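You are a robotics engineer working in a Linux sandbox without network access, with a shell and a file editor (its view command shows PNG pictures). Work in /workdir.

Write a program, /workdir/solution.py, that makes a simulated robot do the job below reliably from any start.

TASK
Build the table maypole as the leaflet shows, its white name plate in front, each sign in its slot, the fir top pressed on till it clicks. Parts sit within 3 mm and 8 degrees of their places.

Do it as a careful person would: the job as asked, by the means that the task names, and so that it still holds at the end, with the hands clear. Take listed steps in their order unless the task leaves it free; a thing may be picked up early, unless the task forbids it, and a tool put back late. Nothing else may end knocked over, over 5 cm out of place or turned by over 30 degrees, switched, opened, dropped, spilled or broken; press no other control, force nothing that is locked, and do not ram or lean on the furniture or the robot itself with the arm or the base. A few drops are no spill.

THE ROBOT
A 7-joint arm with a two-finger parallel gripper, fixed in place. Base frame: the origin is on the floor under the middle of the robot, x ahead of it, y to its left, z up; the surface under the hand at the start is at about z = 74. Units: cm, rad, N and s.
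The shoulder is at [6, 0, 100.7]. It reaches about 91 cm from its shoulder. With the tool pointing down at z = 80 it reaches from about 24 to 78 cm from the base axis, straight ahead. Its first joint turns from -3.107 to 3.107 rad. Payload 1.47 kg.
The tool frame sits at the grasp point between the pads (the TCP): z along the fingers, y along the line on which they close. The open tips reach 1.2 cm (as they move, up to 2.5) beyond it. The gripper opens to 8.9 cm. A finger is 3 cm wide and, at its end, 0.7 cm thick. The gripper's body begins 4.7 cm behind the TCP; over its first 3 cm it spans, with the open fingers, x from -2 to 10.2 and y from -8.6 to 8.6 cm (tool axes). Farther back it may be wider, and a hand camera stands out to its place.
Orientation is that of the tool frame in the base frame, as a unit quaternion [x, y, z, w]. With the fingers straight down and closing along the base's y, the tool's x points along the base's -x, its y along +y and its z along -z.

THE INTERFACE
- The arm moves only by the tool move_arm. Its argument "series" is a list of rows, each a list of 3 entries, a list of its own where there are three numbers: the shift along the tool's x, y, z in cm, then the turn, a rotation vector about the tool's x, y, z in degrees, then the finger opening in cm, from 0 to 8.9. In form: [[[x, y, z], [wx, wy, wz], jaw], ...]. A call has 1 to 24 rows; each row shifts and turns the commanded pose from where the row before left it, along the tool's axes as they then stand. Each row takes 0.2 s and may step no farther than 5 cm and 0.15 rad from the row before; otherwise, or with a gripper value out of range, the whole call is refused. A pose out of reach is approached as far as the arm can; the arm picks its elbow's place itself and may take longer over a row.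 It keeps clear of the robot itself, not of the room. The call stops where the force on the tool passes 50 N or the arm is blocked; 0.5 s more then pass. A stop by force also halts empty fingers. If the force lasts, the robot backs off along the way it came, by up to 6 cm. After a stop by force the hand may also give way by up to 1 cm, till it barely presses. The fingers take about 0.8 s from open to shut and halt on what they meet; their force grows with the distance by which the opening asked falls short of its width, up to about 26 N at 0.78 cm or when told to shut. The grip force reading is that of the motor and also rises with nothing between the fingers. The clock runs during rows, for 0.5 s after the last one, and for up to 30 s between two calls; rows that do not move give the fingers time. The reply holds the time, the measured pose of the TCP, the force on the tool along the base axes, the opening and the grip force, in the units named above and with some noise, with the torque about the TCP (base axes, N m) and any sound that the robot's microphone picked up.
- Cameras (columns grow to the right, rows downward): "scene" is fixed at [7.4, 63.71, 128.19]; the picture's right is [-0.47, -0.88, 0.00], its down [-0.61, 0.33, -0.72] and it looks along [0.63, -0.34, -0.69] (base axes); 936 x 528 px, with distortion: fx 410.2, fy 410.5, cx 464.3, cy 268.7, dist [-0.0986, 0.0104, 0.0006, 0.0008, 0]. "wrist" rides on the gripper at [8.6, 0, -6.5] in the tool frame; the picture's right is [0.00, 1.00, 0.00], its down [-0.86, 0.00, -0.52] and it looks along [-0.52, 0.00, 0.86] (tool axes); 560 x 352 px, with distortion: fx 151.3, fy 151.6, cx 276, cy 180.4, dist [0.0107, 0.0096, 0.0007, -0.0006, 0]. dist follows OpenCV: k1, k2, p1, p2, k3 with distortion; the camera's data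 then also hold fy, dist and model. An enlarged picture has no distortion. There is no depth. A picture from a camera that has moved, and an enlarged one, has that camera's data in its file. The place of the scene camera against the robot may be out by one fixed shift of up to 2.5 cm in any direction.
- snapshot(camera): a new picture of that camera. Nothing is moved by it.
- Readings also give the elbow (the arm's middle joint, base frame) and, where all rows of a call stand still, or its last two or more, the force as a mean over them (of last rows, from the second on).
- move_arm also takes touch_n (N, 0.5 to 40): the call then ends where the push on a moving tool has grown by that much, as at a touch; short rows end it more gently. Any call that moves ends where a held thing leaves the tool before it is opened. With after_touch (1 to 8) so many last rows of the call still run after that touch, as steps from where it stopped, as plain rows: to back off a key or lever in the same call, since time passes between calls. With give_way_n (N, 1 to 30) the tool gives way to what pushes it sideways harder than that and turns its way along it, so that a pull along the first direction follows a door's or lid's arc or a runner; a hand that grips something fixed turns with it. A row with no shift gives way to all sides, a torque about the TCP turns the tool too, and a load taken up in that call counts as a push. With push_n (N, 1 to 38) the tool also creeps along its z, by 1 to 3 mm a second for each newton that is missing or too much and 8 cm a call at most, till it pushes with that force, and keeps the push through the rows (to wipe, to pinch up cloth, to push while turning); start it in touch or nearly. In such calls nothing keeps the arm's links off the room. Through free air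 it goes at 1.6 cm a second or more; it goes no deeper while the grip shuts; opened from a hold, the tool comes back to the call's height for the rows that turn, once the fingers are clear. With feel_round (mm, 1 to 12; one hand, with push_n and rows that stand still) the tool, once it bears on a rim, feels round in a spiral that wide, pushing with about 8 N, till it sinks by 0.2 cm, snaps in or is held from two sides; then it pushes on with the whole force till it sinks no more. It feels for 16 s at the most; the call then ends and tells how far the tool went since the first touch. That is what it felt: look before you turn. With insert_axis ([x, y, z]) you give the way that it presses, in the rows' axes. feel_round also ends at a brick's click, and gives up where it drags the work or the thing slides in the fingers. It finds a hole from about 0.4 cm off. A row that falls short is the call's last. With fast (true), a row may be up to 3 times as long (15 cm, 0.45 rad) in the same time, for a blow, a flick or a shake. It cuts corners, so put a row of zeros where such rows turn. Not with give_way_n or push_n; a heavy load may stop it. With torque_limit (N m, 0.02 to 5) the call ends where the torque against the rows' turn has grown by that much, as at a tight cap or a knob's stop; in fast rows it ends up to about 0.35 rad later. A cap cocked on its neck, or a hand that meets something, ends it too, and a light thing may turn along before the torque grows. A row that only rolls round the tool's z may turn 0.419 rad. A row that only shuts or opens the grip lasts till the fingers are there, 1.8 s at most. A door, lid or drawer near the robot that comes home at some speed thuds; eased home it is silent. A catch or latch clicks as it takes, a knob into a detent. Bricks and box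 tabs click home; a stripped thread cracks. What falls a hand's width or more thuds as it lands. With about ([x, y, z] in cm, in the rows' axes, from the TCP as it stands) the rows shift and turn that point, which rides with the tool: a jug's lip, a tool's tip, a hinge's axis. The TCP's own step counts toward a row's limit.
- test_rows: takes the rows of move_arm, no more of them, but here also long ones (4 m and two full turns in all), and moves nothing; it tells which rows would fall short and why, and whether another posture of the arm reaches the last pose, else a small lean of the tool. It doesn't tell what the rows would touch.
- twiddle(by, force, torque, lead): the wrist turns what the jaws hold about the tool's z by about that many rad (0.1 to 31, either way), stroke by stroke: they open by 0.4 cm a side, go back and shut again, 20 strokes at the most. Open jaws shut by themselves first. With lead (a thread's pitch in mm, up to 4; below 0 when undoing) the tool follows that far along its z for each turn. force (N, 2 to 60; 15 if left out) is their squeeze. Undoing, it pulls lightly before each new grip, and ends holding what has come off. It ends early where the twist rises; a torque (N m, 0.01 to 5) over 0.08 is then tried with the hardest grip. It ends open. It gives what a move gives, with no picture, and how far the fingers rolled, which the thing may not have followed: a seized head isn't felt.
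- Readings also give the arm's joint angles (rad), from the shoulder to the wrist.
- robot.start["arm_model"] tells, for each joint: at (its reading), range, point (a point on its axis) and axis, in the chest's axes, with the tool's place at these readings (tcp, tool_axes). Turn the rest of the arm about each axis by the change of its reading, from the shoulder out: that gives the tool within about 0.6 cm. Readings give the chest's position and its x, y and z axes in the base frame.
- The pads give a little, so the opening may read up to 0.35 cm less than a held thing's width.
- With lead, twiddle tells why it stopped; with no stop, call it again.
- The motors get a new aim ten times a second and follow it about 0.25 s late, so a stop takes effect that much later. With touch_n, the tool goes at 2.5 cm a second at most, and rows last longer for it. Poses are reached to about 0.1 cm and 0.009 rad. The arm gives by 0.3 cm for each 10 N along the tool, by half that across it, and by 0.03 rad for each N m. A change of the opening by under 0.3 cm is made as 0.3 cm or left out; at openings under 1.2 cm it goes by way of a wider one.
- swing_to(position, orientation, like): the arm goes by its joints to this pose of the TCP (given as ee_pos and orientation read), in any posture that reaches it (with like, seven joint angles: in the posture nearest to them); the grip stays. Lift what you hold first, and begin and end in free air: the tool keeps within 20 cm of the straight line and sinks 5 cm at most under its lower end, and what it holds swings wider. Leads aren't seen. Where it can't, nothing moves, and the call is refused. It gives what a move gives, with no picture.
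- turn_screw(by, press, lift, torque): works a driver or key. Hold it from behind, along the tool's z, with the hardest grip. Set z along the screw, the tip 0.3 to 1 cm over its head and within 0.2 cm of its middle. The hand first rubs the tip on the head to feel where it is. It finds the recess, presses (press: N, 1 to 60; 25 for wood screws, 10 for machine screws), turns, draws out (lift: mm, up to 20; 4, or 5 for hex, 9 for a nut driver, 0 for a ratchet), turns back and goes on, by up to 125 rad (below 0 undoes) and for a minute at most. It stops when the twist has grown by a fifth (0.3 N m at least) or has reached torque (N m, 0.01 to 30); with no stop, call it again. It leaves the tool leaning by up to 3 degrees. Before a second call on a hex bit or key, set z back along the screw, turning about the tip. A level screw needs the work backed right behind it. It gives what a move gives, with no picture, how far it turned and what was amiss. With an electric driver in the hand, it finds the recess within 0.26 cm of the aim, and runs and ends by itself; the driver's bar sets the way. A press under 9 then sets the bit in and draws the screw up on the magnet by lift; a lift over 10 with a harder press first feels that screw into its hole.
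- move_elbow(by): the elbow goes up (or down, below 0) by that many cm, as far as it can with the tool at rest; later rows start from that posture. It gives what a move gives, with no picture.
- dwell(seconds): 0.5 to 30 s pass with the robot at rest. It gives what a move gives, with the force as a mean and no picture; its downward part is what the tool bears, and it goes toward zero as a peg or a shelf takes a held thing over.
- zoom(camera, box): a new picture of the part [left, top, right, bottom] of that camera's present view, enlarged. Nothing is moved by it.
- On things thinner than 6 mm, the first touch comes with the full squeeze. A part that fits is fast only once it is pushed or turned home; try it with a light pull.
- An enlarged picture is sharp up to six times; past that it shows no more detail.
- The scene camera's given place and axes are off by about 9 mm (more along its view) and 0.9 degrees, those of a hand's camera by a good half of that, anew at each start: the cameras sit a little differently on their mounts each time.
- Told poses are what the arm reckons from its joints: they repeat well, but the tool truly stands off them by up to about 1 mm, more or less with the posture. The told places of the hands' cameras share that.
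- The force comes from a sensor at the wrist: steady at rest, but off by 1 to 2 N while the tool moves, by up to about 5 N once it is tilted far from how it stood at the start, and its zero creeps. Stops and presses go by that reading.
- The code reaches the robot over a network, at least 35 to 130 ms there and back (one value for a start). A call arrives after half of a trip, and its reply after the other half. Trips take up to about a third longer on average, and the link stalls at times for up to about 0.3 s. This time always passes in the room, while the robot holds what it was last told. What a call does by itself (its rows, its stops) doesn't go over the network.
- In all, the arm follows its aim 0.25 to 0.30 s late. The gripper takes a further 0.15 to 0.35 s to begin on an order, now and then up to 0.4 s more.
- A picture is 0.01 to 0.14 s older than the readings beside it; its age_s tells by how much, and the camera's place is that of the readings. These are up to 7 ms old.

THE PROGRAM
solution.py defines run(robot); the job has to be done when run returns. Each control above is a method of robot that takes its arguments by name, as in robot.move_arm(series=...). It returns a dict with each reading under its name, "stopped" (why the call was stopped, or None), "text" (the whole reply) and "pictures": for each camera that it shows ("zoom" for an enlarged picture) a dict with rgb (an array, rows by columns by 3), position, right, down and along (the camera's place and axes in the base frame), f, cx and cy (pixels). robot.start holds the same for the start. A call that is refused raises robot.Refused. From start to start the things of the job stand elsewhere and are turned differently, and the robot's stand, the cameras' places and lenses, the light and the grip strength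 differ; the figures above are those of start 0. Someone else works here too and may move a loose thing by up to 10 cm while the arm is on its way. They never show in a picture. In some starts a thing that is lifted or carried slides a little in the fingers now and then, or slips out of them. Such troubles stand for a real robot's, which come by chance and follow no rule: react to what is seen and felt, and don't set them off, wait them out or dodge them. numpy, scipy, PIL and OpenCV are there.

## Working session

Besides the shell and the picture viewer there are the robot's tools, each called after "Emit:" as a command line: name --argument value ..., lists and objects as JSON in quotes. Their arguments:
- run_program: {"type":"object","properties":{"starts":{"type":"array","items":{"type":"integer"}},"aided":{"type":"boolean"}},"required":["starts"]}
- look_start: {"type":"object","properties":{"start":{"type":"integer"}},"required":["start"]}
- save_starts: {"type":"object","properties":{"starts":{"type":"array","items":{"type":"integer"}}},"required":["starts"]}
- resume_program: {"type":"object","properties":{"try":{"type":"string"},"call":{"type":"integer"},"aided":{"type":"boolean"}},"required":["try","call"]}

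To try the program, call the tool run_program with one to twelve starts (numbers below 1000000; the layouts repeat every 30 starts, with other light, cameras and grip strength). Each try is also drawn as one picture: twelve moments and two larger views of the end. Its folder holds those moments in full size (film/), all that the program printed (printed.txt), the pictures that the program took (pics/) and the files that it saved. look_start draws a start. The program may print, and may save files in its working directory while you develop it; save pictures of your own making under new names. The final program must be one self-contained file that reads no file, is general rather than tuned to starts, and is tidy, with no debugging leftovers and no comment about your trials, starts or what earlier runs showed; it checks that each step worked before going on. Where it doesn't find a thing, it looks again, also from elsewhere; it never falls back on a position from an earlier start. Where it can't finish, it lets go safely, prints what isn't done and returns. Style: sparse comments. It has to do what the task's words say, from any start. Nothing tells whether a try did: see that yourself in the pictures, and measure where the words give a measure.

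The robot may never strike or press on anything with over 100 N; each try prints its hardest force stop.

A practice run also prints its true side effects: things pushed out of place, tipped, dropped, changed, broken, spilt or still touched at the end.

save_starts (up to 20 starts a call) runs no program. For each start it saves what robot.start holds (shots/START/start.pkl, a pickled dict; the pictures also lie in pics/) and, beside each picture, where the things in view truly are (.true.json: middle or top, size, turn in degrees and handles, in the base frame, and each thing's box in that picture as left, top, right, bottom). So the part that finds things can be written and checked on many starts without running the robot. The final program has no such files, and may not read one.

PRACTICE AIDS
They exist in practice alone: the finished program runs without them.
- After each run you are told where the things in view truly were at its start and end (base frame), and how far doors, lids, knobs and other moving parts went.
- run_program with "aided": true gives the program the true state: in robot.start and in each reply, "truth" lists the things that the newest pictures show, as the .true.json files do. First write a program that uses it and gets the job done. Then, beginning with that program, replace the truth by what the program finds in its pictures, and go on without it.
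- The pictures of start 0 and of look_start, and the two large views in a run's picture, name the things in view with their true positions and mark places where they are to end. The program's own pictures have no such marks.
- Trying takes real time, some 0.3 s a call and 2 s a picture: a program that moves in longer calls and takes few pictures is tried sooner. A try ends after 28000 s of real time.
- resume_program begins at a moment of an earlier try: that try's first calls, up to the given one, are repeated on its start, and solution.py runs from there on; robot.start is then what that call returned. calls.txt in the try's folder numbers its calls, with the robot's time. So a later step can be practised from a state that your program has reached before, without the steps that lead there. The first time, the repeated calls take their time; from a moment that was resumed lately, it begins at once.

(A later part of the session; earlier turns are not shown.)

View /workdir/dev/a.png

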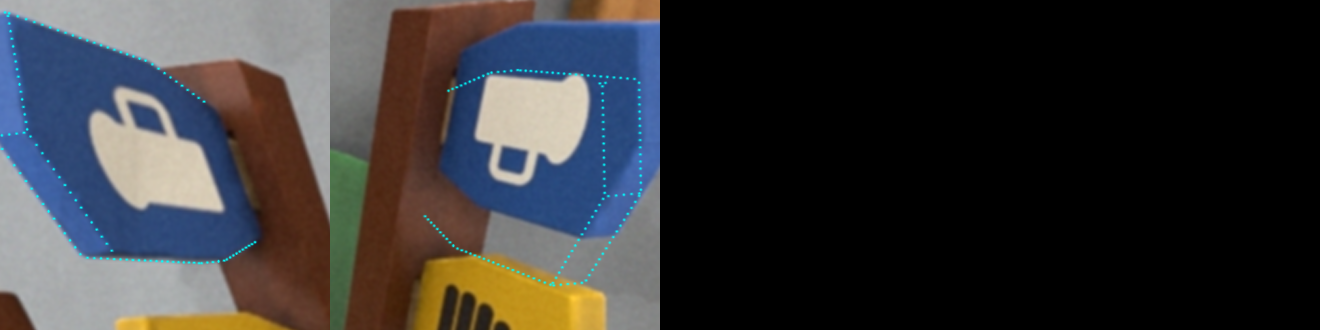

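```bash
cd /workdir && wc -l src/*.py && cat src/i_build.py
```

```text
   193 src/a_geom.py
   160 src/b_shapes.py
   188 src/bb_parts.py
   235 src/c_vision.py
   243 src/d_find.py
   195 src/e_motion.py
   208 src/f_plan.py
   276 src/g_job.py
   183 src/h_hand.py
   350 src/i_build.py
  2231 total


# ---------------------------------------------------------------- building

def tries(side, twisty):
    """Small changes of pose with which a part is offered to its seat; the place is least sure towards side."""
    shifts = np.vstack([circle(0.1, 0, 4)[[0, 2, 1, 3]], circle(0.22, 0, 8), circle(0.36, 0, 2)])
    shifts = [pose(p) for p in apply(turn(z=side), shifts)]
    turns = [turn(z=0.125 * k * way) for k in range(1, 7) for way in (1, -1) if twisty]
    return [pose()] * 2 + turns[:4] + shifts[:4] + turns[4:] + shifts[4:]


def tab_shows(before, after, in_hand):
    """Whether the end of the held sign's tab is still to be seen in the second view as it was in the first."""
    corners = apply(before.hand @ in_hand, box(1.45, 0.6, -0.1, 0.45, ANY).corners)
    region = cv2.fillConvexPoly(np.zeros(before.image.shape[:2]), cv2.convexHull(np.int32(before.project(corners))), 1)
    tab = region * (before.colours[WOOD] > 0.5)
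    same = np.abs(np.log((after.image + 0.05) / (before.image + 0.05))).max(2) < 0.3
    note('  tab', round(tab.sum() / region.sum(), 2), round(np.sum(tab * same) / (tab.sum() + 1), 2))  #DEV
    return np.sum(tab * same) > 0.62 * tab.sum() + 0.01 * region.sum()


class Builder(Handler):
    def mate(self, step):
        return self.holder if step.on is None else self.built[step.on]

    def goal(self, step):
        """Where the step's part belongs, on the maypole as it stands."""
        mate = self.mate(step)
        base = mate.kind.levelled(mate.pose)
        if step.on:
            base[2, 3] = self.goal(STEPS[step.on - 1])[2, 3]
        if step.kind in SIGNS:
            return self.facing(base, HALF) @ step.seat
        T = self.facing(base @ step.seat, QUARTER)
        play = HALF if mate.kind is TIP else 0.04
        return T @ turn(z=np.clip(self.skew(T), -play, play))

    def seats(self, part, step):
        """The step, and for a sign the holder's free slots, in which it can be stood for a new grip."""
        if part.kind not in SIGNS or self.holder.pose is None:
            return [step]
        slots, room = [step._replace(on=None, seat=slot) for slot in HOLDER_SLOTS], self.room(part, self.holder)
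        return [step] + [slot for slot in slots if room.space(part.shape, self.goal(slot)) > 0.8]

    def seated(self, part, step):
        off = inv(self.goal(step)) @ part.pose
        proud = 0.6 if step.kind is FIR_TOP else 0.45 if part in self.built or step.kind in POLES else 0.3
        return np.hypot(*off[:2, 3]) < 0.5 and -0.8 < off[2, 3] < proud and lean(off) < 0.12

    def finished(self, part):
        """Whether a part on its seat has clicked or is lined up, whichever it needs."""
        if part.kind is FIR_TOP:
            return self.arm.clicked
        limit = 0.2 / part.shape.radius if part.kind in SLABS else 0.1
        return part.kind in (*SIGNS, TIP) or abs(self.skew(part.pose)) < limit

    def unload(self, part):
        """Takes off another part that lies on this one; tells whether there was any."""
        for other in self.loose() * (part.kind in SLABS):
            if other is not part and other.kind.holds and other.pose is not None:
                if self.bears(part, other.shape, other.pose):
                    self.locate(other)
                    self.move_over(other)
                    return True
        return False

    def fetch(self, part, step):
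        """Takes the part so that it can go on its seat, or else makes that possible."""
        if self.unload(part):
            return
        room, seats = self.room(part), self.seats(part, step)

        def grip_from(T, choices=1):
            options = (direct_grip(room, room, seat, T, self.goal(seat), choices) for seat in seats)
            return next(filter(None, options), None)
        grip = grip_from(part.pose, 16)
        if grip:
            note('  grip', round(grip.cost, 2), grip.hold.width, grip.opening, 'tilt', round(np.degrees(np.arctan2(grip.tool[2, 0], -grip.tool[2, 2]))), 'yaw', round(np.degrees(azimuth(grip.tool)), 1), grip.out)  #DEV
            self.take(part, grip)
        else:
            self.move_over(part, grip_from)

    def shift_mate(self, mate, T):
        """Notes a new pose for a part of the maypole; a cross arm takes its signs along."""
        for sign in self.signs_on(mate):
            sign.pose = T @ inv(mate.pose) @ sign.pose
        mate.pose = T

    def signs_on(self, mate):
        return [part for part, step in zip(self.built[1:], STEPS) if step.kind in SIGNS and self.mate(step) is mate
                and part.pose is not None and self.seated(part, step)]

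    def sight_seat(self, step, spin):
        """Measures, from both sides of the way down, the part that the held one goes on."""
        mate, views = self.mate(step), []
        others, mouth = self.known(mate), apply(self.goal(step), step.depth * UP)
        H = shift(z=step.depth + 4) @ self.goal(step) @ spin @ inv(self.in_hand)

        def merit(P):
            sight = Sight(self.eyes.lens, P, self.eyes.mount, self.arm.width, (self.held.shape, self.in_hand))
            points, _, _, _, weight, _ = outline(mate.shape, mate.pose, sight, others)
            near = np.exp(-np.sum((apply(mate.pose, points) - mouth) ** 2, axis=1) / 9)
            return np.log(weight @ near + 0.01) - 0.06 * apart(H, P)[0]
        for side in (1, -1):
            poses = [shift(z=up) @ H @ shift(x, side * y, -back)
                     for up, x, y, back in itertools.product((0, -5), (0, -4, -8), (3.5, 7), (0, 4, 9))]
            if self.go_first(sorted(poses, key=merit, reverse=True)):
                views.append(self.shoot(mouth - UP, 6.5))
        spread = [0.15, 0.15, 0.01, 0.001, 0.003, 0.03 * (mate.kind not in POLES)]
        T = refine(mate.shape, mate.pose, views, spread, others, (0.45,) + FINE)
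        note('  mate', delta(self.foot.pose, mate.pose, T), round(agreement(mate.shape, T, views, others), 2), *[np.round((inv(H) @ v.hand)[:3, 3]) for v in views])  #DEV
        if agreement(mate.shape, T, views, others) > 0.45:
            self.shift_mate(mate, T)
        elif not self.measure(mate):
            self.set_aside()
            if mate is self.holder:
                self.locate(mate)
            else:
                self.locate_maypole()
            raise Trouble('the %s was not where it had been' % mate.kind.name)

    def measure(self, part):
        """Inspects a part of the maypole."""
        before, there = part.pose, self.inspect(part)
        after, part.pose = part.pose, before
        self.shift_mate(part, after)
        return there

    def insert(self, steps):
        """Lowers the held part, by touch, onto the first of the seats that its grip allows, and lets go."""
        arm, kind = self.arm, self.held.kind
        self.look_in_hand()
        for step in steps:
            seat = seating(self.room(), step, self.goal(step), inv(self.in_hand), self.hold.width)
            if seat:
                break
        else:
            raise BadGrip('the %s cannot be set in this grip' % kind.name)
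        _, spin, opening = seat
        note('  TO HOLDER', step.seat[:3, 3]) if step.on is None else 0  #DEV
        self.sight_seat(step, spin)
        goal = self.goal(step) @ spin
        self.go(shift(z=step.depth + 3) @ goal @ inv(self.in_hand))
        arm.clicked = False
        for k, change in enumerate(tries(azimuth(inv(self.in_hand)), self.hold.round and kind in POLES)):
            if k % 2 == 0 and self.look_in_hand():
                raise Trouble('the %s slid in the fingers' % kind.name)
            if self.offer(step, goal @ change):
                return self.finish(step, goal, opening)
        raise BadGrip('the %s does not find its seat' % kind.name)

    def offer(self, step, goal):
        """Tries once to lower the held part to the goal; if it will not go, lifts it off again."""
        arm, slack = self.arm, min(0.275 * step.depth, 0.45)

        def height():
            self.check_hold()
            return (inv(goal) @ arm.hand @ self.in_hand)[2, 3]

        def look_at_tab():
            return self.mate(step).kind in ARMS and self.eyes.shoot((arm.hand @ self.in_hand)[:3, 3], 2.5)
        arm.settle(shift(z=step.depth + slack) @ goal @ inv(self.in_hand), self.in_hand[:3, 3])
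        before, above = look_at_tab(), arm.aim
        star = itertools.cycle(circle(0.13, 0, 7)[[0, 2, 4, 6, 1, 3, 5]])
        arm.follow([pose(next(star) - z * UP) @ above for z in np.arange(0.15, 2.15 * slack, 0.022)], touch_n=2.5)
        felt = height() - step.depth  #DEV
        arm.line(pose(np.r_[above[:2, 3], arm.aim[2, 3]], above[:3, :3]))
        arm.line(shift(z=-3.3 * slack) @ above, step=0.1, touch_n=2.5)
        note('  peck', (inv(goal) @ arm.hand @ self.in_hand)[:3, 3] - step.depth * UP, round(felt, 2), arm.force)  #DEV
        missed = before and tab_shows(before, look_at_tab(), self.in_hand)  # a cross arm tips too easily to be felt
        rest = 0.25 * (step.kind is FIR_TOP)
        if height() < step.depth - 1.5 * slack and not missed:
            for force in (2.5, 3) if step.kind in SIGNS else (4, 6, 9):
                if height() > rest + 0.4 * slack:
                    arm.line(shift(z=0.25 - slack - height()) @ arm.aim, step=0.25, touch_n=force)
                    note('  down', (inv(goal) @ arm.hand @ self.in_hand)[:3, 3], arm.force)  #DEV
            if height() < rest + slack:
                return True
        arm.line(shift(z=step.depth + slack + 0.1 - height()) @ arm.aim, step=0.3)
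        return False

    def finish(self, step, T, opening):
        """Turns the held part about the pole till the pose T lines up, and lets go."""
        part, mate, angle = self.held, self.mate(step), self.skew(T)
        if abs(angle) > 0.01 and part.kind is not FIR_TOP and mate is not self.holder:
            twist = mate.pose @ turn(z=angle) @ inv(mate.pose)
            note('  twist', round(np.degrees(angle), 1))  #DEV
            self.arm.line(twist @ self.arm.aim, step=0.15, touch_n=6)
            turned = mate if part.kind in SIGNS else part
            self.shift_mate(turned, twist @ turned.pose)
        self.let_go(opening)

    def press(self, part):
        """Presses the part down with the tips of the shut fingers, ever harder, till it clicks."""
        arm, tips = self.arm, tip_reach(0) * UP
        top = apply(part.pose, part.shape.top(pose()) * UP)
        arm.set_jaw(0)
        if not self.go_first(hand_pose(top + 3 * UP, side, tilt) @ pose(-tips) for tilt in (0, 0.15, 0.3)
                             for side in (azimuth(arm.aim), arm.chain.bearing(top))):
            raise NoWay('the hand cannot get over the %s' % part.kind.name)
        arm.settle(shift(z=-2.4) @ arm.aim, tips)
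        arm.line(shift(z=-1.6) @ arm.aim, step=0.12, touch_n=2.5)
        start = arm.hand
        note('  touch top', apply(arm.hand, tips) - top)  #DEV
        for _ in range(24):
            moved = arm.follow([shift(z=-0.2) @ arm.aim] * 3, slack=6)
            note('  press', arm.hand[:3, 3] - start[:3, 3], arm.force, arm.width, arm.reply.get('heard'))  #DEV
            if arm.clicked or not moved or arm.force[2] > 43 or start[2, 3] - arm.hand[2, 3] > 1.2:
                break
        arm.follow([blend(arm.aim, arm.hand, t) for t in (0.2, 0.4, 0.6, 0.8, 1)])
        self.back_off()

    def touch_up(self, part, step):
        """Presses a part on its seat home, or takes hold of it to line it up; tells if there was no more to do."""
        if self.finished(part) or part.touch_ups == 3:
            return True
        part.touch_ups += 1
        if part.kind is FIR_TOP:
            self.press(part)
            return False
        grip = min(itertools.islice(picks(self.room(part), part.kind, part.pose, final=False), 8),
                   key=lambda g: g.cost, default=None)
        note('  TOUCH UP', grip and np.array(grip.hold.point))  #DEV
        if grip:
            self.grasp(part, grip)
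            self.finish(step, part.pose, grip.opening)
        return not grip

    def persist(self, task, part, *arguments):
        """Repeats a task on the part, getting over mishaps, till it tells that it is done."""
        trouble = None
        for _ in range(28):
            try:
                if trouble:
                    self.recover(None if isinstance(trouble, (BadGrip, NoWay)) else part)
                    trouble = None
                if task(part, *arguments):
                    return
            except Lost:
                raise
            except Trouble as mishap:
                print('Trying again:', mishap)
                trouble = mishap
        raise Trouble('all tries with the %s have failed' % part.kind.name)

    def put_on(self, part, step):
        """Takes the part a stage nearer to its seat; tells whether it is seen to be there."""
        if self.held:
            self.insert(self.seats(part, step))
        self.locate(part, [shift(z=z) @ self.goal(step) for z in np.arange(0, step.depth + 0.4, 0.7)])
        off = inv(self.goal(step)) @ part.pose; note('  off seat', off[:3, 3], round(np.degrees(lean(off)), 1), 'skew', round(np.degrees(self.skew(part.pose)), 1)) if np.hypot(*off[:2, 3]) < 3 else 0  #DEV
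        if not self.seated(part, step):
            self.fetch(part, step)
            return False
        if part.kind in POLES:
            part.pose[2, 3] = self.goal(step)[2, 3]
        return self.touch_up(part, step)

    def line_up(self, part, step):
        return not self.measure(part) or self.touch_up(part, step)

    def prospect(self, part, T, k):
        """The cost of taking the part from T to its seat once the first k steps are done."""
        poses = [self.foot.pose]
        for step in STEPS:
            poses.append(poses[step.on] @ step.seat)
        maypole = [(step.kind.shape, P) for step, P in zip(STEPS[:k], poses[1:])]
        widened = [(shape, pose(p) @ P) for shape, P in maypole for p in circle(1, 0, 5)]
        grip = direct_grip(self.room(part, also=widened), self.room(part, also=maypole), STEPS[k], T, poses[k + 1], 1)
        return grip.cost if grip else np.inf

    def bring_out(self, part, k):
        """Moves the part into the open if it would be hard to get at for step k; tells whether it lies well."""
        if self.held:
            self.set_aside()
        self.locate(part)
        if self.prospect(part, part.pose, k) < np.inf:
            return True
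        if not self.unload(part):
            self.move_over(part, lambda T: self.prospect(part, T, k) < np.inf)
        return False

    def lay_out(self):
        """Gives the part for each step, and sees to it that the maypole will cut none of them off."""
        parts = [next(thing for thing in self.things if thing.kind is step.kind) for step in STEPS]
        lower, upper = [k for k, step in enumerate(STEPS) if step.kind is SECTION]

        def urgency(section):
            if section.pose is None:
                return False, 0
            in_the_way = self.bears(parts[lower + 1], section.shape, section.pose)
            return in_the_way, self.prospect(section, section.pose, upper)
        parts[upper], parts[lower] = sorted((thing for thing in self.things if thing.kind is SECTION), key=urgency)
        for k, part in enumerate(parts[2:], 2):
            if part.pose is not None and self.prospect(part, part.pose, k) == np.inf:
                note('STEP OUT', part.kind.name)  #DEV
                self.persist(self.bring_out, part, k)
        return parts

    def mend(self):
        """Looks over the cross arms and the signs that are on, and puts them right."""
        for part, step in zip(self.built[1:], STEPS):
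            if part.kind in (*SLABS, *SIGNS):
                note('STEP MEND', part.kind.name)  #DEV
                part.touch_ups, part.missing = 0, False
                try:
                    self.persist(self.put_on if part.kind in SIGNS else self.line_up, part, step)
                except Lost as lost:
                    print('Going on, though %s.' % lost)
                    part.pose, part.missing = self.goal(step), True

    def build(self):
        self.take_stock()
        for part, step in zip(self.lay_out(), STEPS):
            if step.kind in (SHORT_ARM, LARGE_WREATH):  # these will be in the way of what is under them
                self.mend()
            note('STEP', step.kind.name)  #DEV
            self.persist(self.put_on, part, step)
            self.built.append(part)
        self.mend()

    def undone(self):
        """The names of the parts that are not known to be on as they should."""
        names = [step.kind.name for part, step in zip(self.built[1:], STEPS) if part.pose is None or part.missing
                 or part is self.held or not (self.seated(part, step) and self.finished(part))]
        return names + [step.kind.name for step in STEPS[len(self.built) - 1:]]

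    def withdraw(self):
        """Empties the hand and takes it well away from the maypole."""
        self.recover(None)
        side, base = self.arm.chain.bearing(self.arm.hand[:3, 3]), self.arm.chain.shoulder * (1, 1, 0)
        places = apply(turn(z=side), grid((34, 42, 50), [0], self.table + np.array([46, 52, 40])))
        if not self.go_first(hand_pose(base + p, side, 0.3) for p in places):
            raise NoWay('no clear way for the arm')


def run(robot):
    builder = Builder(robot)
    TAP.builder = builder  #DEV
    try:
        builder.build()
    except Trouble as trouble:
        print('Stopped: %s.' % trouble)
    undone = builder.undone()
    print('Not in place: %s.' % ', '.join(undone) if undone else 'The maypole is built.')
    try:
        builder.withdraw()
    except Trouble as trouble:
        print('The hand is not clear: %s.' % trouble)
```

```bash
cd /workdir && cat src/g_job.py
```

```text
# ---------------------------------------------------------------- keeping track of the things

Sweep = namedtuple('Sweep', 'views centre reach')


class Bench:
    """Knows where the things are, and looks for them with the arm."""

    def __init__(self, robot):
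        self.arm = Arm(robot)
        self.eyes = Eyes(robot, self.arm)
        self.table, self.bounds = TABLE, None
        kinds = [FOOT, LEAFLET, HOLDER, *SIGNS, BOARD, TIP, SECTION, SECTION, LONG_ARM, SHORT_ARM, LARGE_WREATH,
                 SMALL_WREATH, FIR_TOP]
        self.things = [Thing(kind) for kind in kinds]
        self.foot, self.leaflet, self.holder = self.things[:3]
        self.board = self.things[kinds.index(BOARD)]
        self.built = [self.foot]
        self.held = self.hold = self.in_hand = None
        self.way_out = UP

    def known(self, *but):
        return [(t.shape, t.pose) for t in self.things if t.pose is not None and t is not self.held and t not in but]

    def loose(self):
        return [thing for thing in self.things[2:] if thing not in self.built and thing is not self.held]

    def room(self, *but, also=()):
        load = apply(self.in_hand, self.held.shape.cloud) if self.held else np.zeros((1, 3))
        return Room(self.arm.chain, self.table, self.known(*but) + list(also), self.bounds, self.arm.width, load)

    def below(self, point):
        return np.r_[point[:2], self.table]

    def go(self, H):
        self.arm.travel(H, self.room())

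    def go_first(self, poses):
        """Goes to the first of the poses that the arm can get to; tells whether there was one."""
        room = self.room()
        for H in poses:
            q = self.arm.chain.solve(H)
            if q is not None and room.gap(q) > 1.5:
                try:
                    self.arm.travel(H, room)
                    return True
                except NoWay:
                    pass
        return False

    def sweep(self, spots, height, reach):
        """Views of the table round each spot: from as nearly above as the arm gets, and from the next spot."""
        views = []
        for spot, last in zip(spots, np.roll(spots, 1, axis=0)):
            side = self.arm.chain.bearing(spot)
            if self.go_first(hand_pose(spot, side, slant) @ shift(z=-height - extra) @ turn(y=0.3) @ pose(-CAMERA)
                             for extra in (0, 8) for slant in (0, 0.15, -0.15, 0.3, -0.3, 0.45, -0.45, 0.6, 0.75)):
                views += [self.shoot(point, 20) for point in (spot, last) if self.eyes.covers(point)]
        return Sweep(views, np.mean(spots, axis=0), reach)

    def overview(self, bearing):
        views = []
        for radius, height, tilt in ((38, 46, 0.5), (50, 42, 0.35)):
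            p = self.arm.chain.shoulder * (1, 1, 0) + apply(turn(z=bearing), (radius, 0, self.table + height))
            H = hand_pose(p, bearing, tilt)
            self.arm.swing(H, self.arm.chain.solve(H))
            views.append(self.eyes.shoot(p, 100))
        return views

    def find_foot(self):
        """Finds the foot and the leaflet from high up."""
        arm = self.arm
        arm.line(shift(z=max(0.0, self.table + 38 - arm.hand[2, 3])) @ arm.hand)
        first = arm.chain.bearing(arm.hand[:3, 3])
        for bearing in np.clip(first + np.array([0, 0.8, -0.8, 1.6, -1.6]), -1.8, 1.8):
            views = self.overview(bearing)
            spots = colour_spots(FOOT, GREEN, views, (), self.below(arm.hand[:3, 3]), 70)
            found = sightings(FOOT, views, (), spots[:6])
            note('foot', np.array([a for a, _ in found]))  #DEV
            if highest(found)[0] > 0.55:
                foot = found[0][1]
                views += self.overview(arm.chain.bearing(foot[:3, 3]))
                foot = sightings(FOOT, views[2:], (), [self.below(foot[:3, 3])])[0][1]
                score, leaflet = find_leaflet(views, foot)
                note('leaflet', score)  #DEV
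                if score > 0.45:
                    self.foot.pose, self.leaflet.pose = foot, leaflet
                    return views[2:]
        raise Trouble('the foot and the leaflet are not to be seen')

    def calibrate(self, overviews):
        """Measures the camera's mount and the foot; tells whether all views of the foot agree."""
        target = apply(self.foot.pose, (0, 0, 2.4))
        side, views = self.arm.chain.bearing(target), []
        for roll, tilt, back in ((0, 0.1, 24), (0, 0.45, 12), (0, -0.3, 12), (1.4, -0.4, 12), (1.7, 0.1, 12),
                                 (-1.4, -0.4, 12), (-1.7, 0.1, 12)):
            if self.go_first(hand_pose(target, side + roll, share * tilt) @ shift(-5, 0, -back - extra)
                             for share, extra in ((1, 0), (0.6, 3), (0.3, 8), (0, 14))):
                views.append(self.eyes.shoot(target, 8.5))
        self.foot.pose = self.eyes.calibrate(overviews + views, FOOT.levelled(self.foot.pose))
        note('views', np.array([agreement(FOOT.shape, self.foot.pose, [view]) for view in overviews + views]))  #DEV
        if any(agreement(FOOT.shape, self.foot.pose, [view]) < 0.55 for view in overviews + views):
            self.eyes.mount = self.eyes.told
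            return False
        self.table = self.foot.pose[2, 3]
        self.leaflet.pose = fit_resting(LEAFLET, self.leaflet.pose, overviews, (), rise=0.5, reaches=(1.5, 1, 0.5))
        return True

    def survey(self, offset=0.0):
        """Views of the whole work area."""
        spots = [(-14, 16), (-40, 16), (-40, -5), (-14, -5), (14, -5), (40, -5), (40, 16), (14, 16)]
        return self.sweep(apply(self.foot.pose, [(x + offset, y - offset / 2, 0) for x, y in spots]), 42, 62)

    def look_round(self, point, height=36):
        """Views of the table round the point."""
        T = pose(self.below(point)) @ turn(z=self.arm.chain.bearing(point))
        return self.sweep(apply(T, [(5, 10, 0), (-9, 0, 0), (5, -10, 0)]), height, 28)

    def spots(self, thing, sweep, known):
        """Places within reach that show the thing's telling colour or, if it has strayed, one of its others."""
        kind, chosen = thing.kind, []
        others = {solid.colour for solid in kind.shape.solids if thing.hint is not None} - {kind.colour, STRIPED}
        for colour, most in [(kind.colour, 8)] + [(colour, 2) for colour in others]:
            chosen += [spot for spot in colour_spots(kind, colour, sweep.views, known, sweep.centre, sweep.reach)
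                       if 27 < self.arm.chain.range(spot) < 100 - kind.shape.radius
                       and all(np.linalg.norm(spot - other) > 3 for other in chosen)][:most]
        return chosen

    def ledges(self):
        """Places on the mounted cross arms, where a fallen sign may have come to lie."""
        return [apply(part.pose, (x, 0, part.shape.top(pose()))) for part in self.built if part.kind in ARMS
                for x in (-10, -6.5, -3, 3, 6.5, 10) if abs(x) < part.shape.radius]

    def candidates(self, thing, sweep, known, guesses=()):
        """The places in which the sweep seems to show the thing, with their scores, the likeliest first."""
        kind, found, distinct = thing.kind, [], []
        rack, places = (self.holder, HOLDER_SLOTS) if kind in SIGNS else (self.board, BOARD_PEGS * (kind is TIP))
        if rack.pose is not None:
            found = sightings(kind, sweep.views, known, (), [rack.pose @ place for place in places])
            found = [(score + 0.35 * (kind in SIGNS and not thing.handled), T) for score, T in found]
        if highest(found)[0] < 0.6 or thing.hint is not None:
            spots = self.spots(thing, sweep, known)
            found += sightings(kind, sweep.views, known, spots, guesses)
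            if thing.hint is not None and kind.holds and highest(found)[0] < 0.62:
                found += sightings(kind, sweep.views, known, self.ledges() * (kind in SIGNS))
                nearest = sorted(spots, key=lambda spot: np.linalg.norm(spot - thing.hint))[:4]
                poses = [T for spot in nearest for T in leanings(kind, sweep.views, known, spot)]
                found += [(score - 0.05, T) for score, T in sightings(kind, sweep.views, known, (), poses, 0.1)]
        if kind in RACKS:
            untouched = [other.kind for other in self.things if not other.handled]
            found = [(score * stocked(kind, T, untouched, sweep.views), T) for score, T in found]
        elif self.bounds is not None:
            found = [(score - 0.15 * ramp(beyond(self.bounds, T[:3, 3]), 2, 12), T) for score, T in found]
        for score, T in ranked(found):
            if score > 0.4 and all(apart(T, other)[0] > 1.5 for _, other in distinct):
                distinct.append((score, self.facing(T, HALF) if kind is HOLDER else T))
        note('  candidates', kind.name, *['%.2f %s' % (a, np.round(apply(T, kind.shape.middle), 1)) for a, T in distinct[:3]])  #DEV
        return distinct

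    def review(self, sweep, things):
        """Looks in the sweep for those of the things that are missing, or may not be where they were."""
        former = {}
        for thing in things:
            if thing.pose is not None and np.linalg.norm(thing.middle - sweep.centre) < sweep.reach - 4:
                found = sightings(thing.kind, sweep.views, self.known(thing), (), [thing.pose])
                former[thing] = highest(found)[0], thing.pose
        for thing, (score, _) in former.items():
            if score < (0.75 if thing is self.holder else 0.5):
                thing.pose = None
        for thing in things:
            if thing.pose is None:
                found = self.candidates(thing, sweep, self.known())
                if thing in former:
                    found.append((max(former[thing][0] + 0.1, 0.55), former[thing][1]))
                thing.pose = highest(found)[1]

    def take_stock(self):
        if not any(self.calibrate(self.find_foot()) for _ in range(3)):
            raise Trouble('the views of the foot do not agree')
        for offset in (0, 8):
            missing = [thing for thing in self.things if thing.pose is None]
            if missing:
                self.review(self.survey(offset), missing)
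        self.bounds = ConvexHull(np.vstack([apply(T, shape.corners)[:, :2] for shape, T in self.known()])).equations

    def bears(self, thing, shape, T):
        """Whether the thing lies right under the shape at T."""
        points = apply(T, shape.cloud)
        under = points[points[:, 2] < points[:, 2].min() + 0.3] - 0.4 * UP
        return thing.pose is not None and thing.shape.solids[0].distance(apply(inv(thing.pose), under)).min() < 0

    def ground(self, thing, T):
        """The height of what the thing would rest on at T."""
        if thing.kind in SIGNS and lean(T) < 0.35 and self.bears(self.holder, thing.shape, shift(z=1) @ T):
            return self.table + HOLDER_SLOTS[0][2, 3]
        return max([self.table] + [self.table + other.shape.solids[0].high[0, 2] for other in self.loose()
                                   if other.kind in SLABS and other is not thing and self.bears(other, thing.shape, T)])

    def keyed(self, kind, T):
        """The pose squared up with the board, if it is that of the tip on the board's square peg."""
        for peg in BOARD_PEGS * (kind is TIP and self.board.pose is not None):
            distance, angle = apart(self.board.pose @ peg, T)
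            if distance < 0.8 and angle < QUARTER / 2:
                return T @ turn(z=wrap(heading((self.board.pose @ peg)[:3, 0]) - heading(T[:3, 0])))
        return T

    def inspect(self, thing):
        """Measures a thing from two sides; tells whether it is there."""
        kind, others, views = thing.kind, self.known(thing), []
        for _ in range(2):
            beside = views[0].camera[:3, 3] if views else None
            poses = viewpoints(self.room(), self.arm.aim, kind, thing.pose, others, beside)
            if self.go_first(itertools.islice(poses, 8)):
                views.append(self.shoot(thing.middle, thing.shape.radius + 2))
        return bool(views) and self.appraise(thing, views)

    def appraise(self, thing, views):
        """Takes the thing's pose from close views, if they show it."""
        kind, others = thing.kind, self.known(thing)
        score, T = fit_closely(kind, thing.pose, views, others)
        if score < 0.45 or likeness(kind, T, views[-1:], others) < 0.25:
            report('NOT THERE', thing, score)  #DEV
            return False
        thing.pose, level = T, fit_resting(kind, kind.levelled(T), views, others, 0.001, 0.3, FINE)
        slight = apart(level, T)[1] < 0.06 or np.abs(apply(level - T, kind.shape.corners)[:, 2]).max() < 0.25
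        if likeness(kind, level, views, others) > score - (0.12 if slight else 0.04):
            ray = sum(unit(view.camera[:3, 3] - thing.middle) for view in views)
            drop = self.ground(thing, level) - kind.shape.bottom(level)
            thing.pose = self.keyed(kind, pose(drop * ray / ray[2]) @ level if abs(drop) < 0.6 else level)
        report('inspect', thing, score, '%.2f' % likeness(kind, level, views, others), 'free', delta(pose(thing.middle), thing.pose, T))  #DEV
        return True

    def locate(self, thing, guesses=()):
        """Makes sure of a loose thing's place, and looks ever farther afield if it is not there."""
        if thing.pose is not None:
            if self.inspect(thing):
                return
            thing.lose()
        for offset in [None] * (thing.hint is not None) + [-4, 6]:
            sweep = self.look_round(thing.hint) if offset is None else self.survey(offset)
            self.review(sweep, [other for other in self.loose() if other is not thing])
            for _, T in self.candidates(thing, sweep, self.known(), guesses)[:3]:
                thing.pose = T
                if self.inspect(thing):
                    return
                thing.pose = None
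        raise Lost('the %s is nowhere to be seen' % thing.kind.name)

    def locate_maypole(self):
        """Follows the foot, with all that stands on it, if it has been moved."""
        def carry(before):
            for thing in self.built[1:]:
                thing.pose = self.foot.pose @ inv(before) @ thing.pose
        before = self.foot.pose
        found = self.candidates(self.foot, self.look_round(self.foot.middle, 52), self.known(*self.built), [before])
        if found and apart(found[0][1], before)[0] > 0.3:
            self.foot.pose = found[0][1]
            carry(before)
            self.inspect(self.foot)
            carry(found[0][1])

    def facing(self, T, period):
        """The like pose that is turned as the foot is."""
        return T @ turn(z=period * np.round((heading(self.foot.pose[:3, 0]) - heading(T[:3, 0])) / period))

    def skew(self, T):
        """How far a part at T has to be turned to line up with the foot."""
        return wrap(heading(self.foot.pose[:3, 0]) - heading(T[:3, 0]), QUARTER)

    def shoot(self, point, radius):
        """A view of something other than the held part."""
        view = self.eyes.shoot(point, radius)
        view.load = (self.held.shape, self.in_hand) if self.held else None
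        return view
```

```bash
cd /workdir && cat src/d_find.py
```

```text
# ---------------------------------------------------------------- finding

def colour_spots(kind, colour, views, known, centre, reach):
    """Places on the table with a patch of that colour and the kind's size that no known thing accounts for."""
    axis = np.arange(-reach, reach, 0.5)
    ground = (centre + grid(axis, axis, [0])).reshape(len(axis), len(axis), 3)
    heights = (1.2, 3.0, 4.8, 8.0)[:4 if colour == WOOD else 3] if kind in POLES else (1.0, 2.5)
    votes, count = np.zeros((2, len(axis), len(axis), len(heights)))
    for view in views:
        shown = np.float32(view.colours[colour])
        for shape, T in list(known) + [(FINGER, view.hand @ P) for P in finger_poses(view.jaw)]:
            for solid in shape.solids:
                alike = solid.colour == colour or solid.colour == STRIPED and colour in (RED, WHITE)
                if alike or shape is LEAFLET.shape:
                    points = apply(T, shape.cloud if shape is LEAFLET.shape else solid.corners)
                    points = points[apply(inv(view.camera), points)[:, 2] > 2]
                    if len(points):
                        hull = cv2.convexHull(np.int32(view.project(points)))
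                        cv2.polylines(cv2.fillConvexPoly(shown, hull, 0), [hull], True, 0, 5)
        for k, height in enumerate(heights):
            pixels = view.project(ground + height * UP)
            votes[..., k] += sample(shown, pixels) * view.inside(pixels)
            count[..., k] += view.inside(pixels)
    votes /= count + 0.3
    sigma = 0.6 * min(kind.shape.radius, 7) if colour == kind.colour else 1.5
    blobs = (cv2.GaussianBlur(votes, (0, 0), sigma) - 0.9 * cv2.GaussianBlur(votes, (0, 0), 4 * sigma)).max(2)
    peaks = (blobs == cv2.dilate(blobs, np.ones((9, 9)))) & (blobs > 0.004)
    peaks &= np.linalg.norm(ground - centre, axis=2) < reach
    spots = ground[peaks][np.argsort(-blobs[peaks])]
    around = np.vstack([circle(kind.shape.radius + extra, 0) for extra in (2, 5, 8)])
    return [spot for spot in spots[:40] if bareness(spot + around, views, known) > 0.25]


def best_views(views, point, most=3):
    """The sharpest views of the point, each from another place."""
    chosen = []
    for view in sorted(views, key=lambda view: -view.f / np.linalg.norm(view.camera[:3, 3] - point)):
        if view.inside(view.project(point), 8) and all(apart(view.camera, other.camera)[0] > 1 for other in chosen):
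            chosen.append(view)
    return chosen[:most]


def taken(points, things):
    """Which of the points lie within one of the things."""
    inside, middle = np.zeros(len(points), bool), points.mean(0)
    radius = np.linalg.norm(points - middle, axis=1).max()
    for shape, T in things:
        if np.linalg.norm(apply(T, shape.middle) - middle) < shape.radius + radius:
            inside |= shape.distance(apply(inv(T), points)) < 0
    return inside


def overlap(shape, T, others):
    """The share of the shape's surface that lies within the others."""
    return taken(apply(T, shape.points[:300] - 0.15 * shape.normals[:300]), others).mean()


def bareness(points, views, known):
    """How much the views show at the points of the plain table top, or of known things that stand on it."""
    values, covered = [np.zeros(1)], taken(points * (1, 1, 0) + (TABLE + 0.6) * UP, known)
    for view in views:
        pixels = view.project(points)
        seen = view.inside(pixels)
        u, v = pixels[seen].astype(int).T
        values.append(np.maximum(view.colours[BARE, v, u], covered[seen]))
    return np.concatenate(values).mean()


def fit_resting(kind, T, views, others, tilt=0.01, rise=0.15, reaches=COARSE):
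    frame, spread = pose(apply(T, kind.shape.middle)), [1, 1, rise, tilt, tilt, 0.5]
    if kind.round and lean(T) > 1:
        frame, spread[3] = frame @ turn(z=heading(T[:3, 2])), 0.5 if kind.colour == RED else tilt
    return refine(kind.shape, T, views, spread, others, reaches, frame=frame)


def likeness(kind, T, views, others):
    """The agreement, with due weight on the dowel that tells the tip from a section."""
    score = agreement(kind.shape, T, views, others)
    if kind in POLES:
        dowel = agreement(DOWEL, T @ shift(z=10.6 if kind is TIP else 8.9), views, others)
        return min((score + dowel) / 2, score + 0.1) if kind is TIP else score - max(dowel - 0.35, 0) * 0.6
    return score - 0.1 * (kind in ARMS and lean(T) > 0.8)  # a cross arm looks much the same on its side


def reconcile(shape, T, views, others):
    """Shifts the views till they agree on the shape's place, as the hand stands a little off its told poses."""
    middle, planes, moves = apply(T, shape.middle), [], []
    for view in views:
        ray = unit(view.camera[:3, 3] - middle)
        frame = pose(middle) @ turn(z=heading(ray)) @ turn(y=np.arccos(ray[2]))
        moves.append((refine(shape, T, [view], [0.1, 0.1, 0, 0, 0, 0], others, COARSE, frame=frame) - T)[:3, 3])
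        planes.append(np.eye(3) - np.outer(ray, ray))
    common = np.linalg.solve(sum(planes) + 0.01 * np.eye(3), sum(moves))
    for view, plane, move in zip(views, planes, moves):
        view.hand = pose(np.clip(plane @ common - move, -0.1, 0.1)) @ view.hand
    return pose(common) @ T


def fit_closely(kind, T, views, others):
    """The pose near T that close views bear out best, with its likeness."""
    shape = kind.shape

    def best(poses, reaches=FINE):
        fits = [fit_resting(kind, P, views, others, 0.1, 0.5, reaches) for P in poses]
        return highest((likeness(kind, P, views, others), P) for P in fits)

    def likeliest(poses, axis=np.linspace(-1, 1, 9), slack=0.25):
        return best(P for _, P in search(shape, poses, grid(axis, axis, axis), views, slack, others)[:4])
    if kind in POLES:
        poses = [T @ turn(z=a) for a in all_round(16)]
    else:
        angles = np.linspace(-0.28, 0.28, int(shape.radius) // 2 * 2 + 3)
        poses = [pivot(apply(T, shape.middle), a * UP) @ T for a in angles]
    rolled = [T @ pivot(shape.middle, (a, 0, 0)) for a in (QUARTER, -QUARTER) if kind in ARMS]
    score, T = highest([likeliest(poses), best([T] + [P for P in rolled if lean(P) < 2], COARSE)])
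    if kind in SIGNS:  # its outline is nearly round
        _, T = highest([(score + 0.05, T), likeliest([T @ pivot(3 * UP, (0, a, 0)) for a in all_round(24)])])
    T = reconcile(PLAIN.get(kind, shape), T, views, others)
    return likeliest([T @ turn(z=a) for a in all_round(32 if kind in POLES else 1)], [0], 0.1)


def rough_fits(kind, rests, views, known, spot):
    """Each of the rests at its best place near the spot, with its score, the best first."""
    reach = max(2.5, 0.75 * kind.shape.radius if kind.colour in (BROWN, WOOD, GREEN) or kind is TIP else 0)
    axis = np.arange(-reach, reach + 0.1, 0.5)
    offsets = grid(axis, axis, (0, 1.15, 1.6, 2.3) if kind.holds else (0,))
    if kind in SIGNS:
        offsets = offsets[~taken(spot + offsets + 0.25 * UP, known) | (offsets[:, 2] > 2)]
    return search(kind.shape, [pose(spot) @ T for T in rests], offsets, best_views(views, spot + 2 * UP), 0.5)


def leanings(kind, views, known, spot):
    """Poses near the spot in which such a thing might be leaning on another."""
    shape, axis = kind.shape, np.arange(-0.6, 0.7, 0.3)
    rests = [kind.grounded(pose(R=R)) for R in Rotation.from_quat(DICE.normal(size=(300, 4))).as_matrix()]
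    fits = rough_fits(kind, rests, views, known, spot)
    for spread, count in ((0.2, 8), (0.1, 4)):
        best = list(itertools.islice((T for _, T in fits if overlap(shape, T, known) < 0.15), count))
        best += [T @ pivot(shape.middle, w) for T in best for w in DICE.normal(0, spread, (10, 3))]
        fits = search(shape, best, grid(axis, axis, axis), best_views(views, spot + 2 * UP), 0.2 + spread, known)
    return [T for _, T in fits[:2]]


def sightings(kind, views, known, spots, guesses=(), tilt=0.01):
    """Poses of such a thing at rest near the spots, or near the guesses, with their agreement, the likeliest first."""
    shape, rough = kind.shape, []
    for spot in spots:
        fits = rough_fits(kind, kind.rests, views, known, spot)[:6]
        fits = [(score, T) for score, T in fits if overlap(shape, T, known) < 0.3]
        rough += [(score - 0.07 * k, T) for k, (score, T) in enumerate(fits)]
    rough = [T for _, T in ranked(rough)]
    found = []
    for T in rough[:16] + [T for T in guesses if overlap(shape, T, known) < 0.3]:
        near = best_views(views, apply(T, shape.middle))
        T = fit_resting(kind, T, near, known, tilt)
        if overlap(shape, T, known) < 0.3:
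            around = apply(T, shape.middle) + circle(0.6 * shape.radius + 3, -1)
            found.append((likeness(kind, T, near, known) * min(0.75 + 0.6 * bareness(around, near, known), 1), T))
    return ranked(found)


def stocked(rack, T, kinds, views):
    """From 0.6 to 1: how far the views show on a rack at T those of the kinds that belong there."""
    (wares, places), near = RACKS[rack], best_views(views, T[:3, 3])
    fits = [search(kind.shape, [T @ place for place in places], np.zeros((1, 3)), near, 0.5)[0][0]
            for kind in kinds if kind in wares]
    return np.clip(0.5 + np.mean(fits or 1), 0.6, 1)


def find_leaflet(views, foot):
    poses = [foot @ shift(y=25) @ turn(z=a) for a in np.arange(-0.6, 0.61, 0.04)]
    offsets = grid(np.arange(-35, 36), np.arange(-14, 25), [0]) @ foot[:3, :3].T
    rough = search(LEAFLET.shape, poses, offsets, views, 1.0)[:4]
    fits = [fit_resting(LEAFLET, T, views, (), reaches=(1.5, 1.0, 0.6, 0.4)) for _, T in rough]
    return highest((agreement(LEAFLET.shape, T, views), T) for T in fits)


class Eyes:
    """The wrist camera."""

    def __init__(self, robot, arm):
        self.robot, self.arm = robot, arm
        self.lens = robot.snapshot(camera='wrist')['pictures']['wrist']
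        self.told = inv(arm.hand) @ self.camera(self.lens)
        self.mount = self.told
        self.table_colour = None

    @staticmethod
    def camera(picture):
        axes = np.array([picture['right'], picture['down'], picture['along']]).T
        return pose(picture['position'], Rotation.from_matrix(axes).as_matrix())

    def covers(self, point):
        p = apply(inv(self.arm.hand @ self.mount), point)
        return abs(p[0]) < 1.5 * p[2] and -0.9 * p[2] < p[1] < 0.6 * p[2]

    def shoot(self, point, radius):
        """A view of all within radius of the point."""
        lens, p = self.lens, apply(inv(self.arm.hand @ self.mount), point)
        size = np.array(lens['rgb'].shape[1::-1])
        depth = max(p[2], 1.0)
        half = size * np.clip(lens['f'] * radius * np.linalg.norm(p) / depth ** 2 / size[1], 1 / 12, 1 / 2)
        centre = np.clip((lens['cx'], lens['cy']) + lens['f'] * p[:2] / depth, half, size - half)
        picture = self.robot.zoom(camera='wrist', box=np.r_[centre - half, centre + half].tolist())['pictures']['zoom']
        if self.table_colour is None:
            self.table_colour = self.commonest_colour(picture['rgb'])
        return View(picture, self.camera(picture) @ inv(self.told), self.mount, self.table_colour, self.arm.width)

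    @staticmethod
    def commonest_colour(rgb):
        h, w = rgb.shape[:2]
        pixels = np.float32(rgb[h // 5:h // 2:2, w // 4:3 * w // 4:2]).reshape(-1, 3) + 1
        logs = np.log(pixels)
        tones = np.c_[np.diff(logs) / 0.03, logs.mean(1) / 0.25]
        return np.median(pixels[max(cKDTree(tones).query_ball_point(tones[::20], 1), key=len)], axis=0)

    def calibrate(self, views, foot):
        """Finds the camera's true place on the hand from views of the foot; gives the foot's pose."""
        shape, start, axis = FOOT.shape, self.told, np.arange(-2.4, 2.5, 0.2)
        matches = []
        for view in views:
            T = search(shape, [foot], grid(axis, axis, (-1, 0, 1)), [view], 0.3)[0][1]
            matches.append(match(shape, fit_resting(FOOT, T, [view], (), rise=1), view, 0.08))

        def placed(x):
            return pose(x[6:9]) @ foot @ turn(z=x[9])

        def errors(x):
            self.mount = pose(x[:3]) @ start @ turn(*x[3:6])
            parts = [x[:3] / 0.5, x[3:6] / 0.01]
            for view, (points, found, normal, weight, _, _) in zip(views, matches):
                view.mount = self.mount
                parts.append(np.sqrt(6 * weight) * dot(found - view.project(apply(placed(x), points)), normal))
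            return np.concatenate(parts)
        x = np.zeros(10)
        for reach in (0.25, 0.12, 0.08, 0.08):
            x = least_squares(errors, x, loss='soft_l1', f_scale=0.5).x
            errors(x)
            matches = [match(shape, placed(x), view, reach) for view in views]
        note('calib', x[:3], np.degrees(x[3:6]), placed(x)[:3, 3], np.median(abs(errors(x))))  #DEV
        return placed(x)
```

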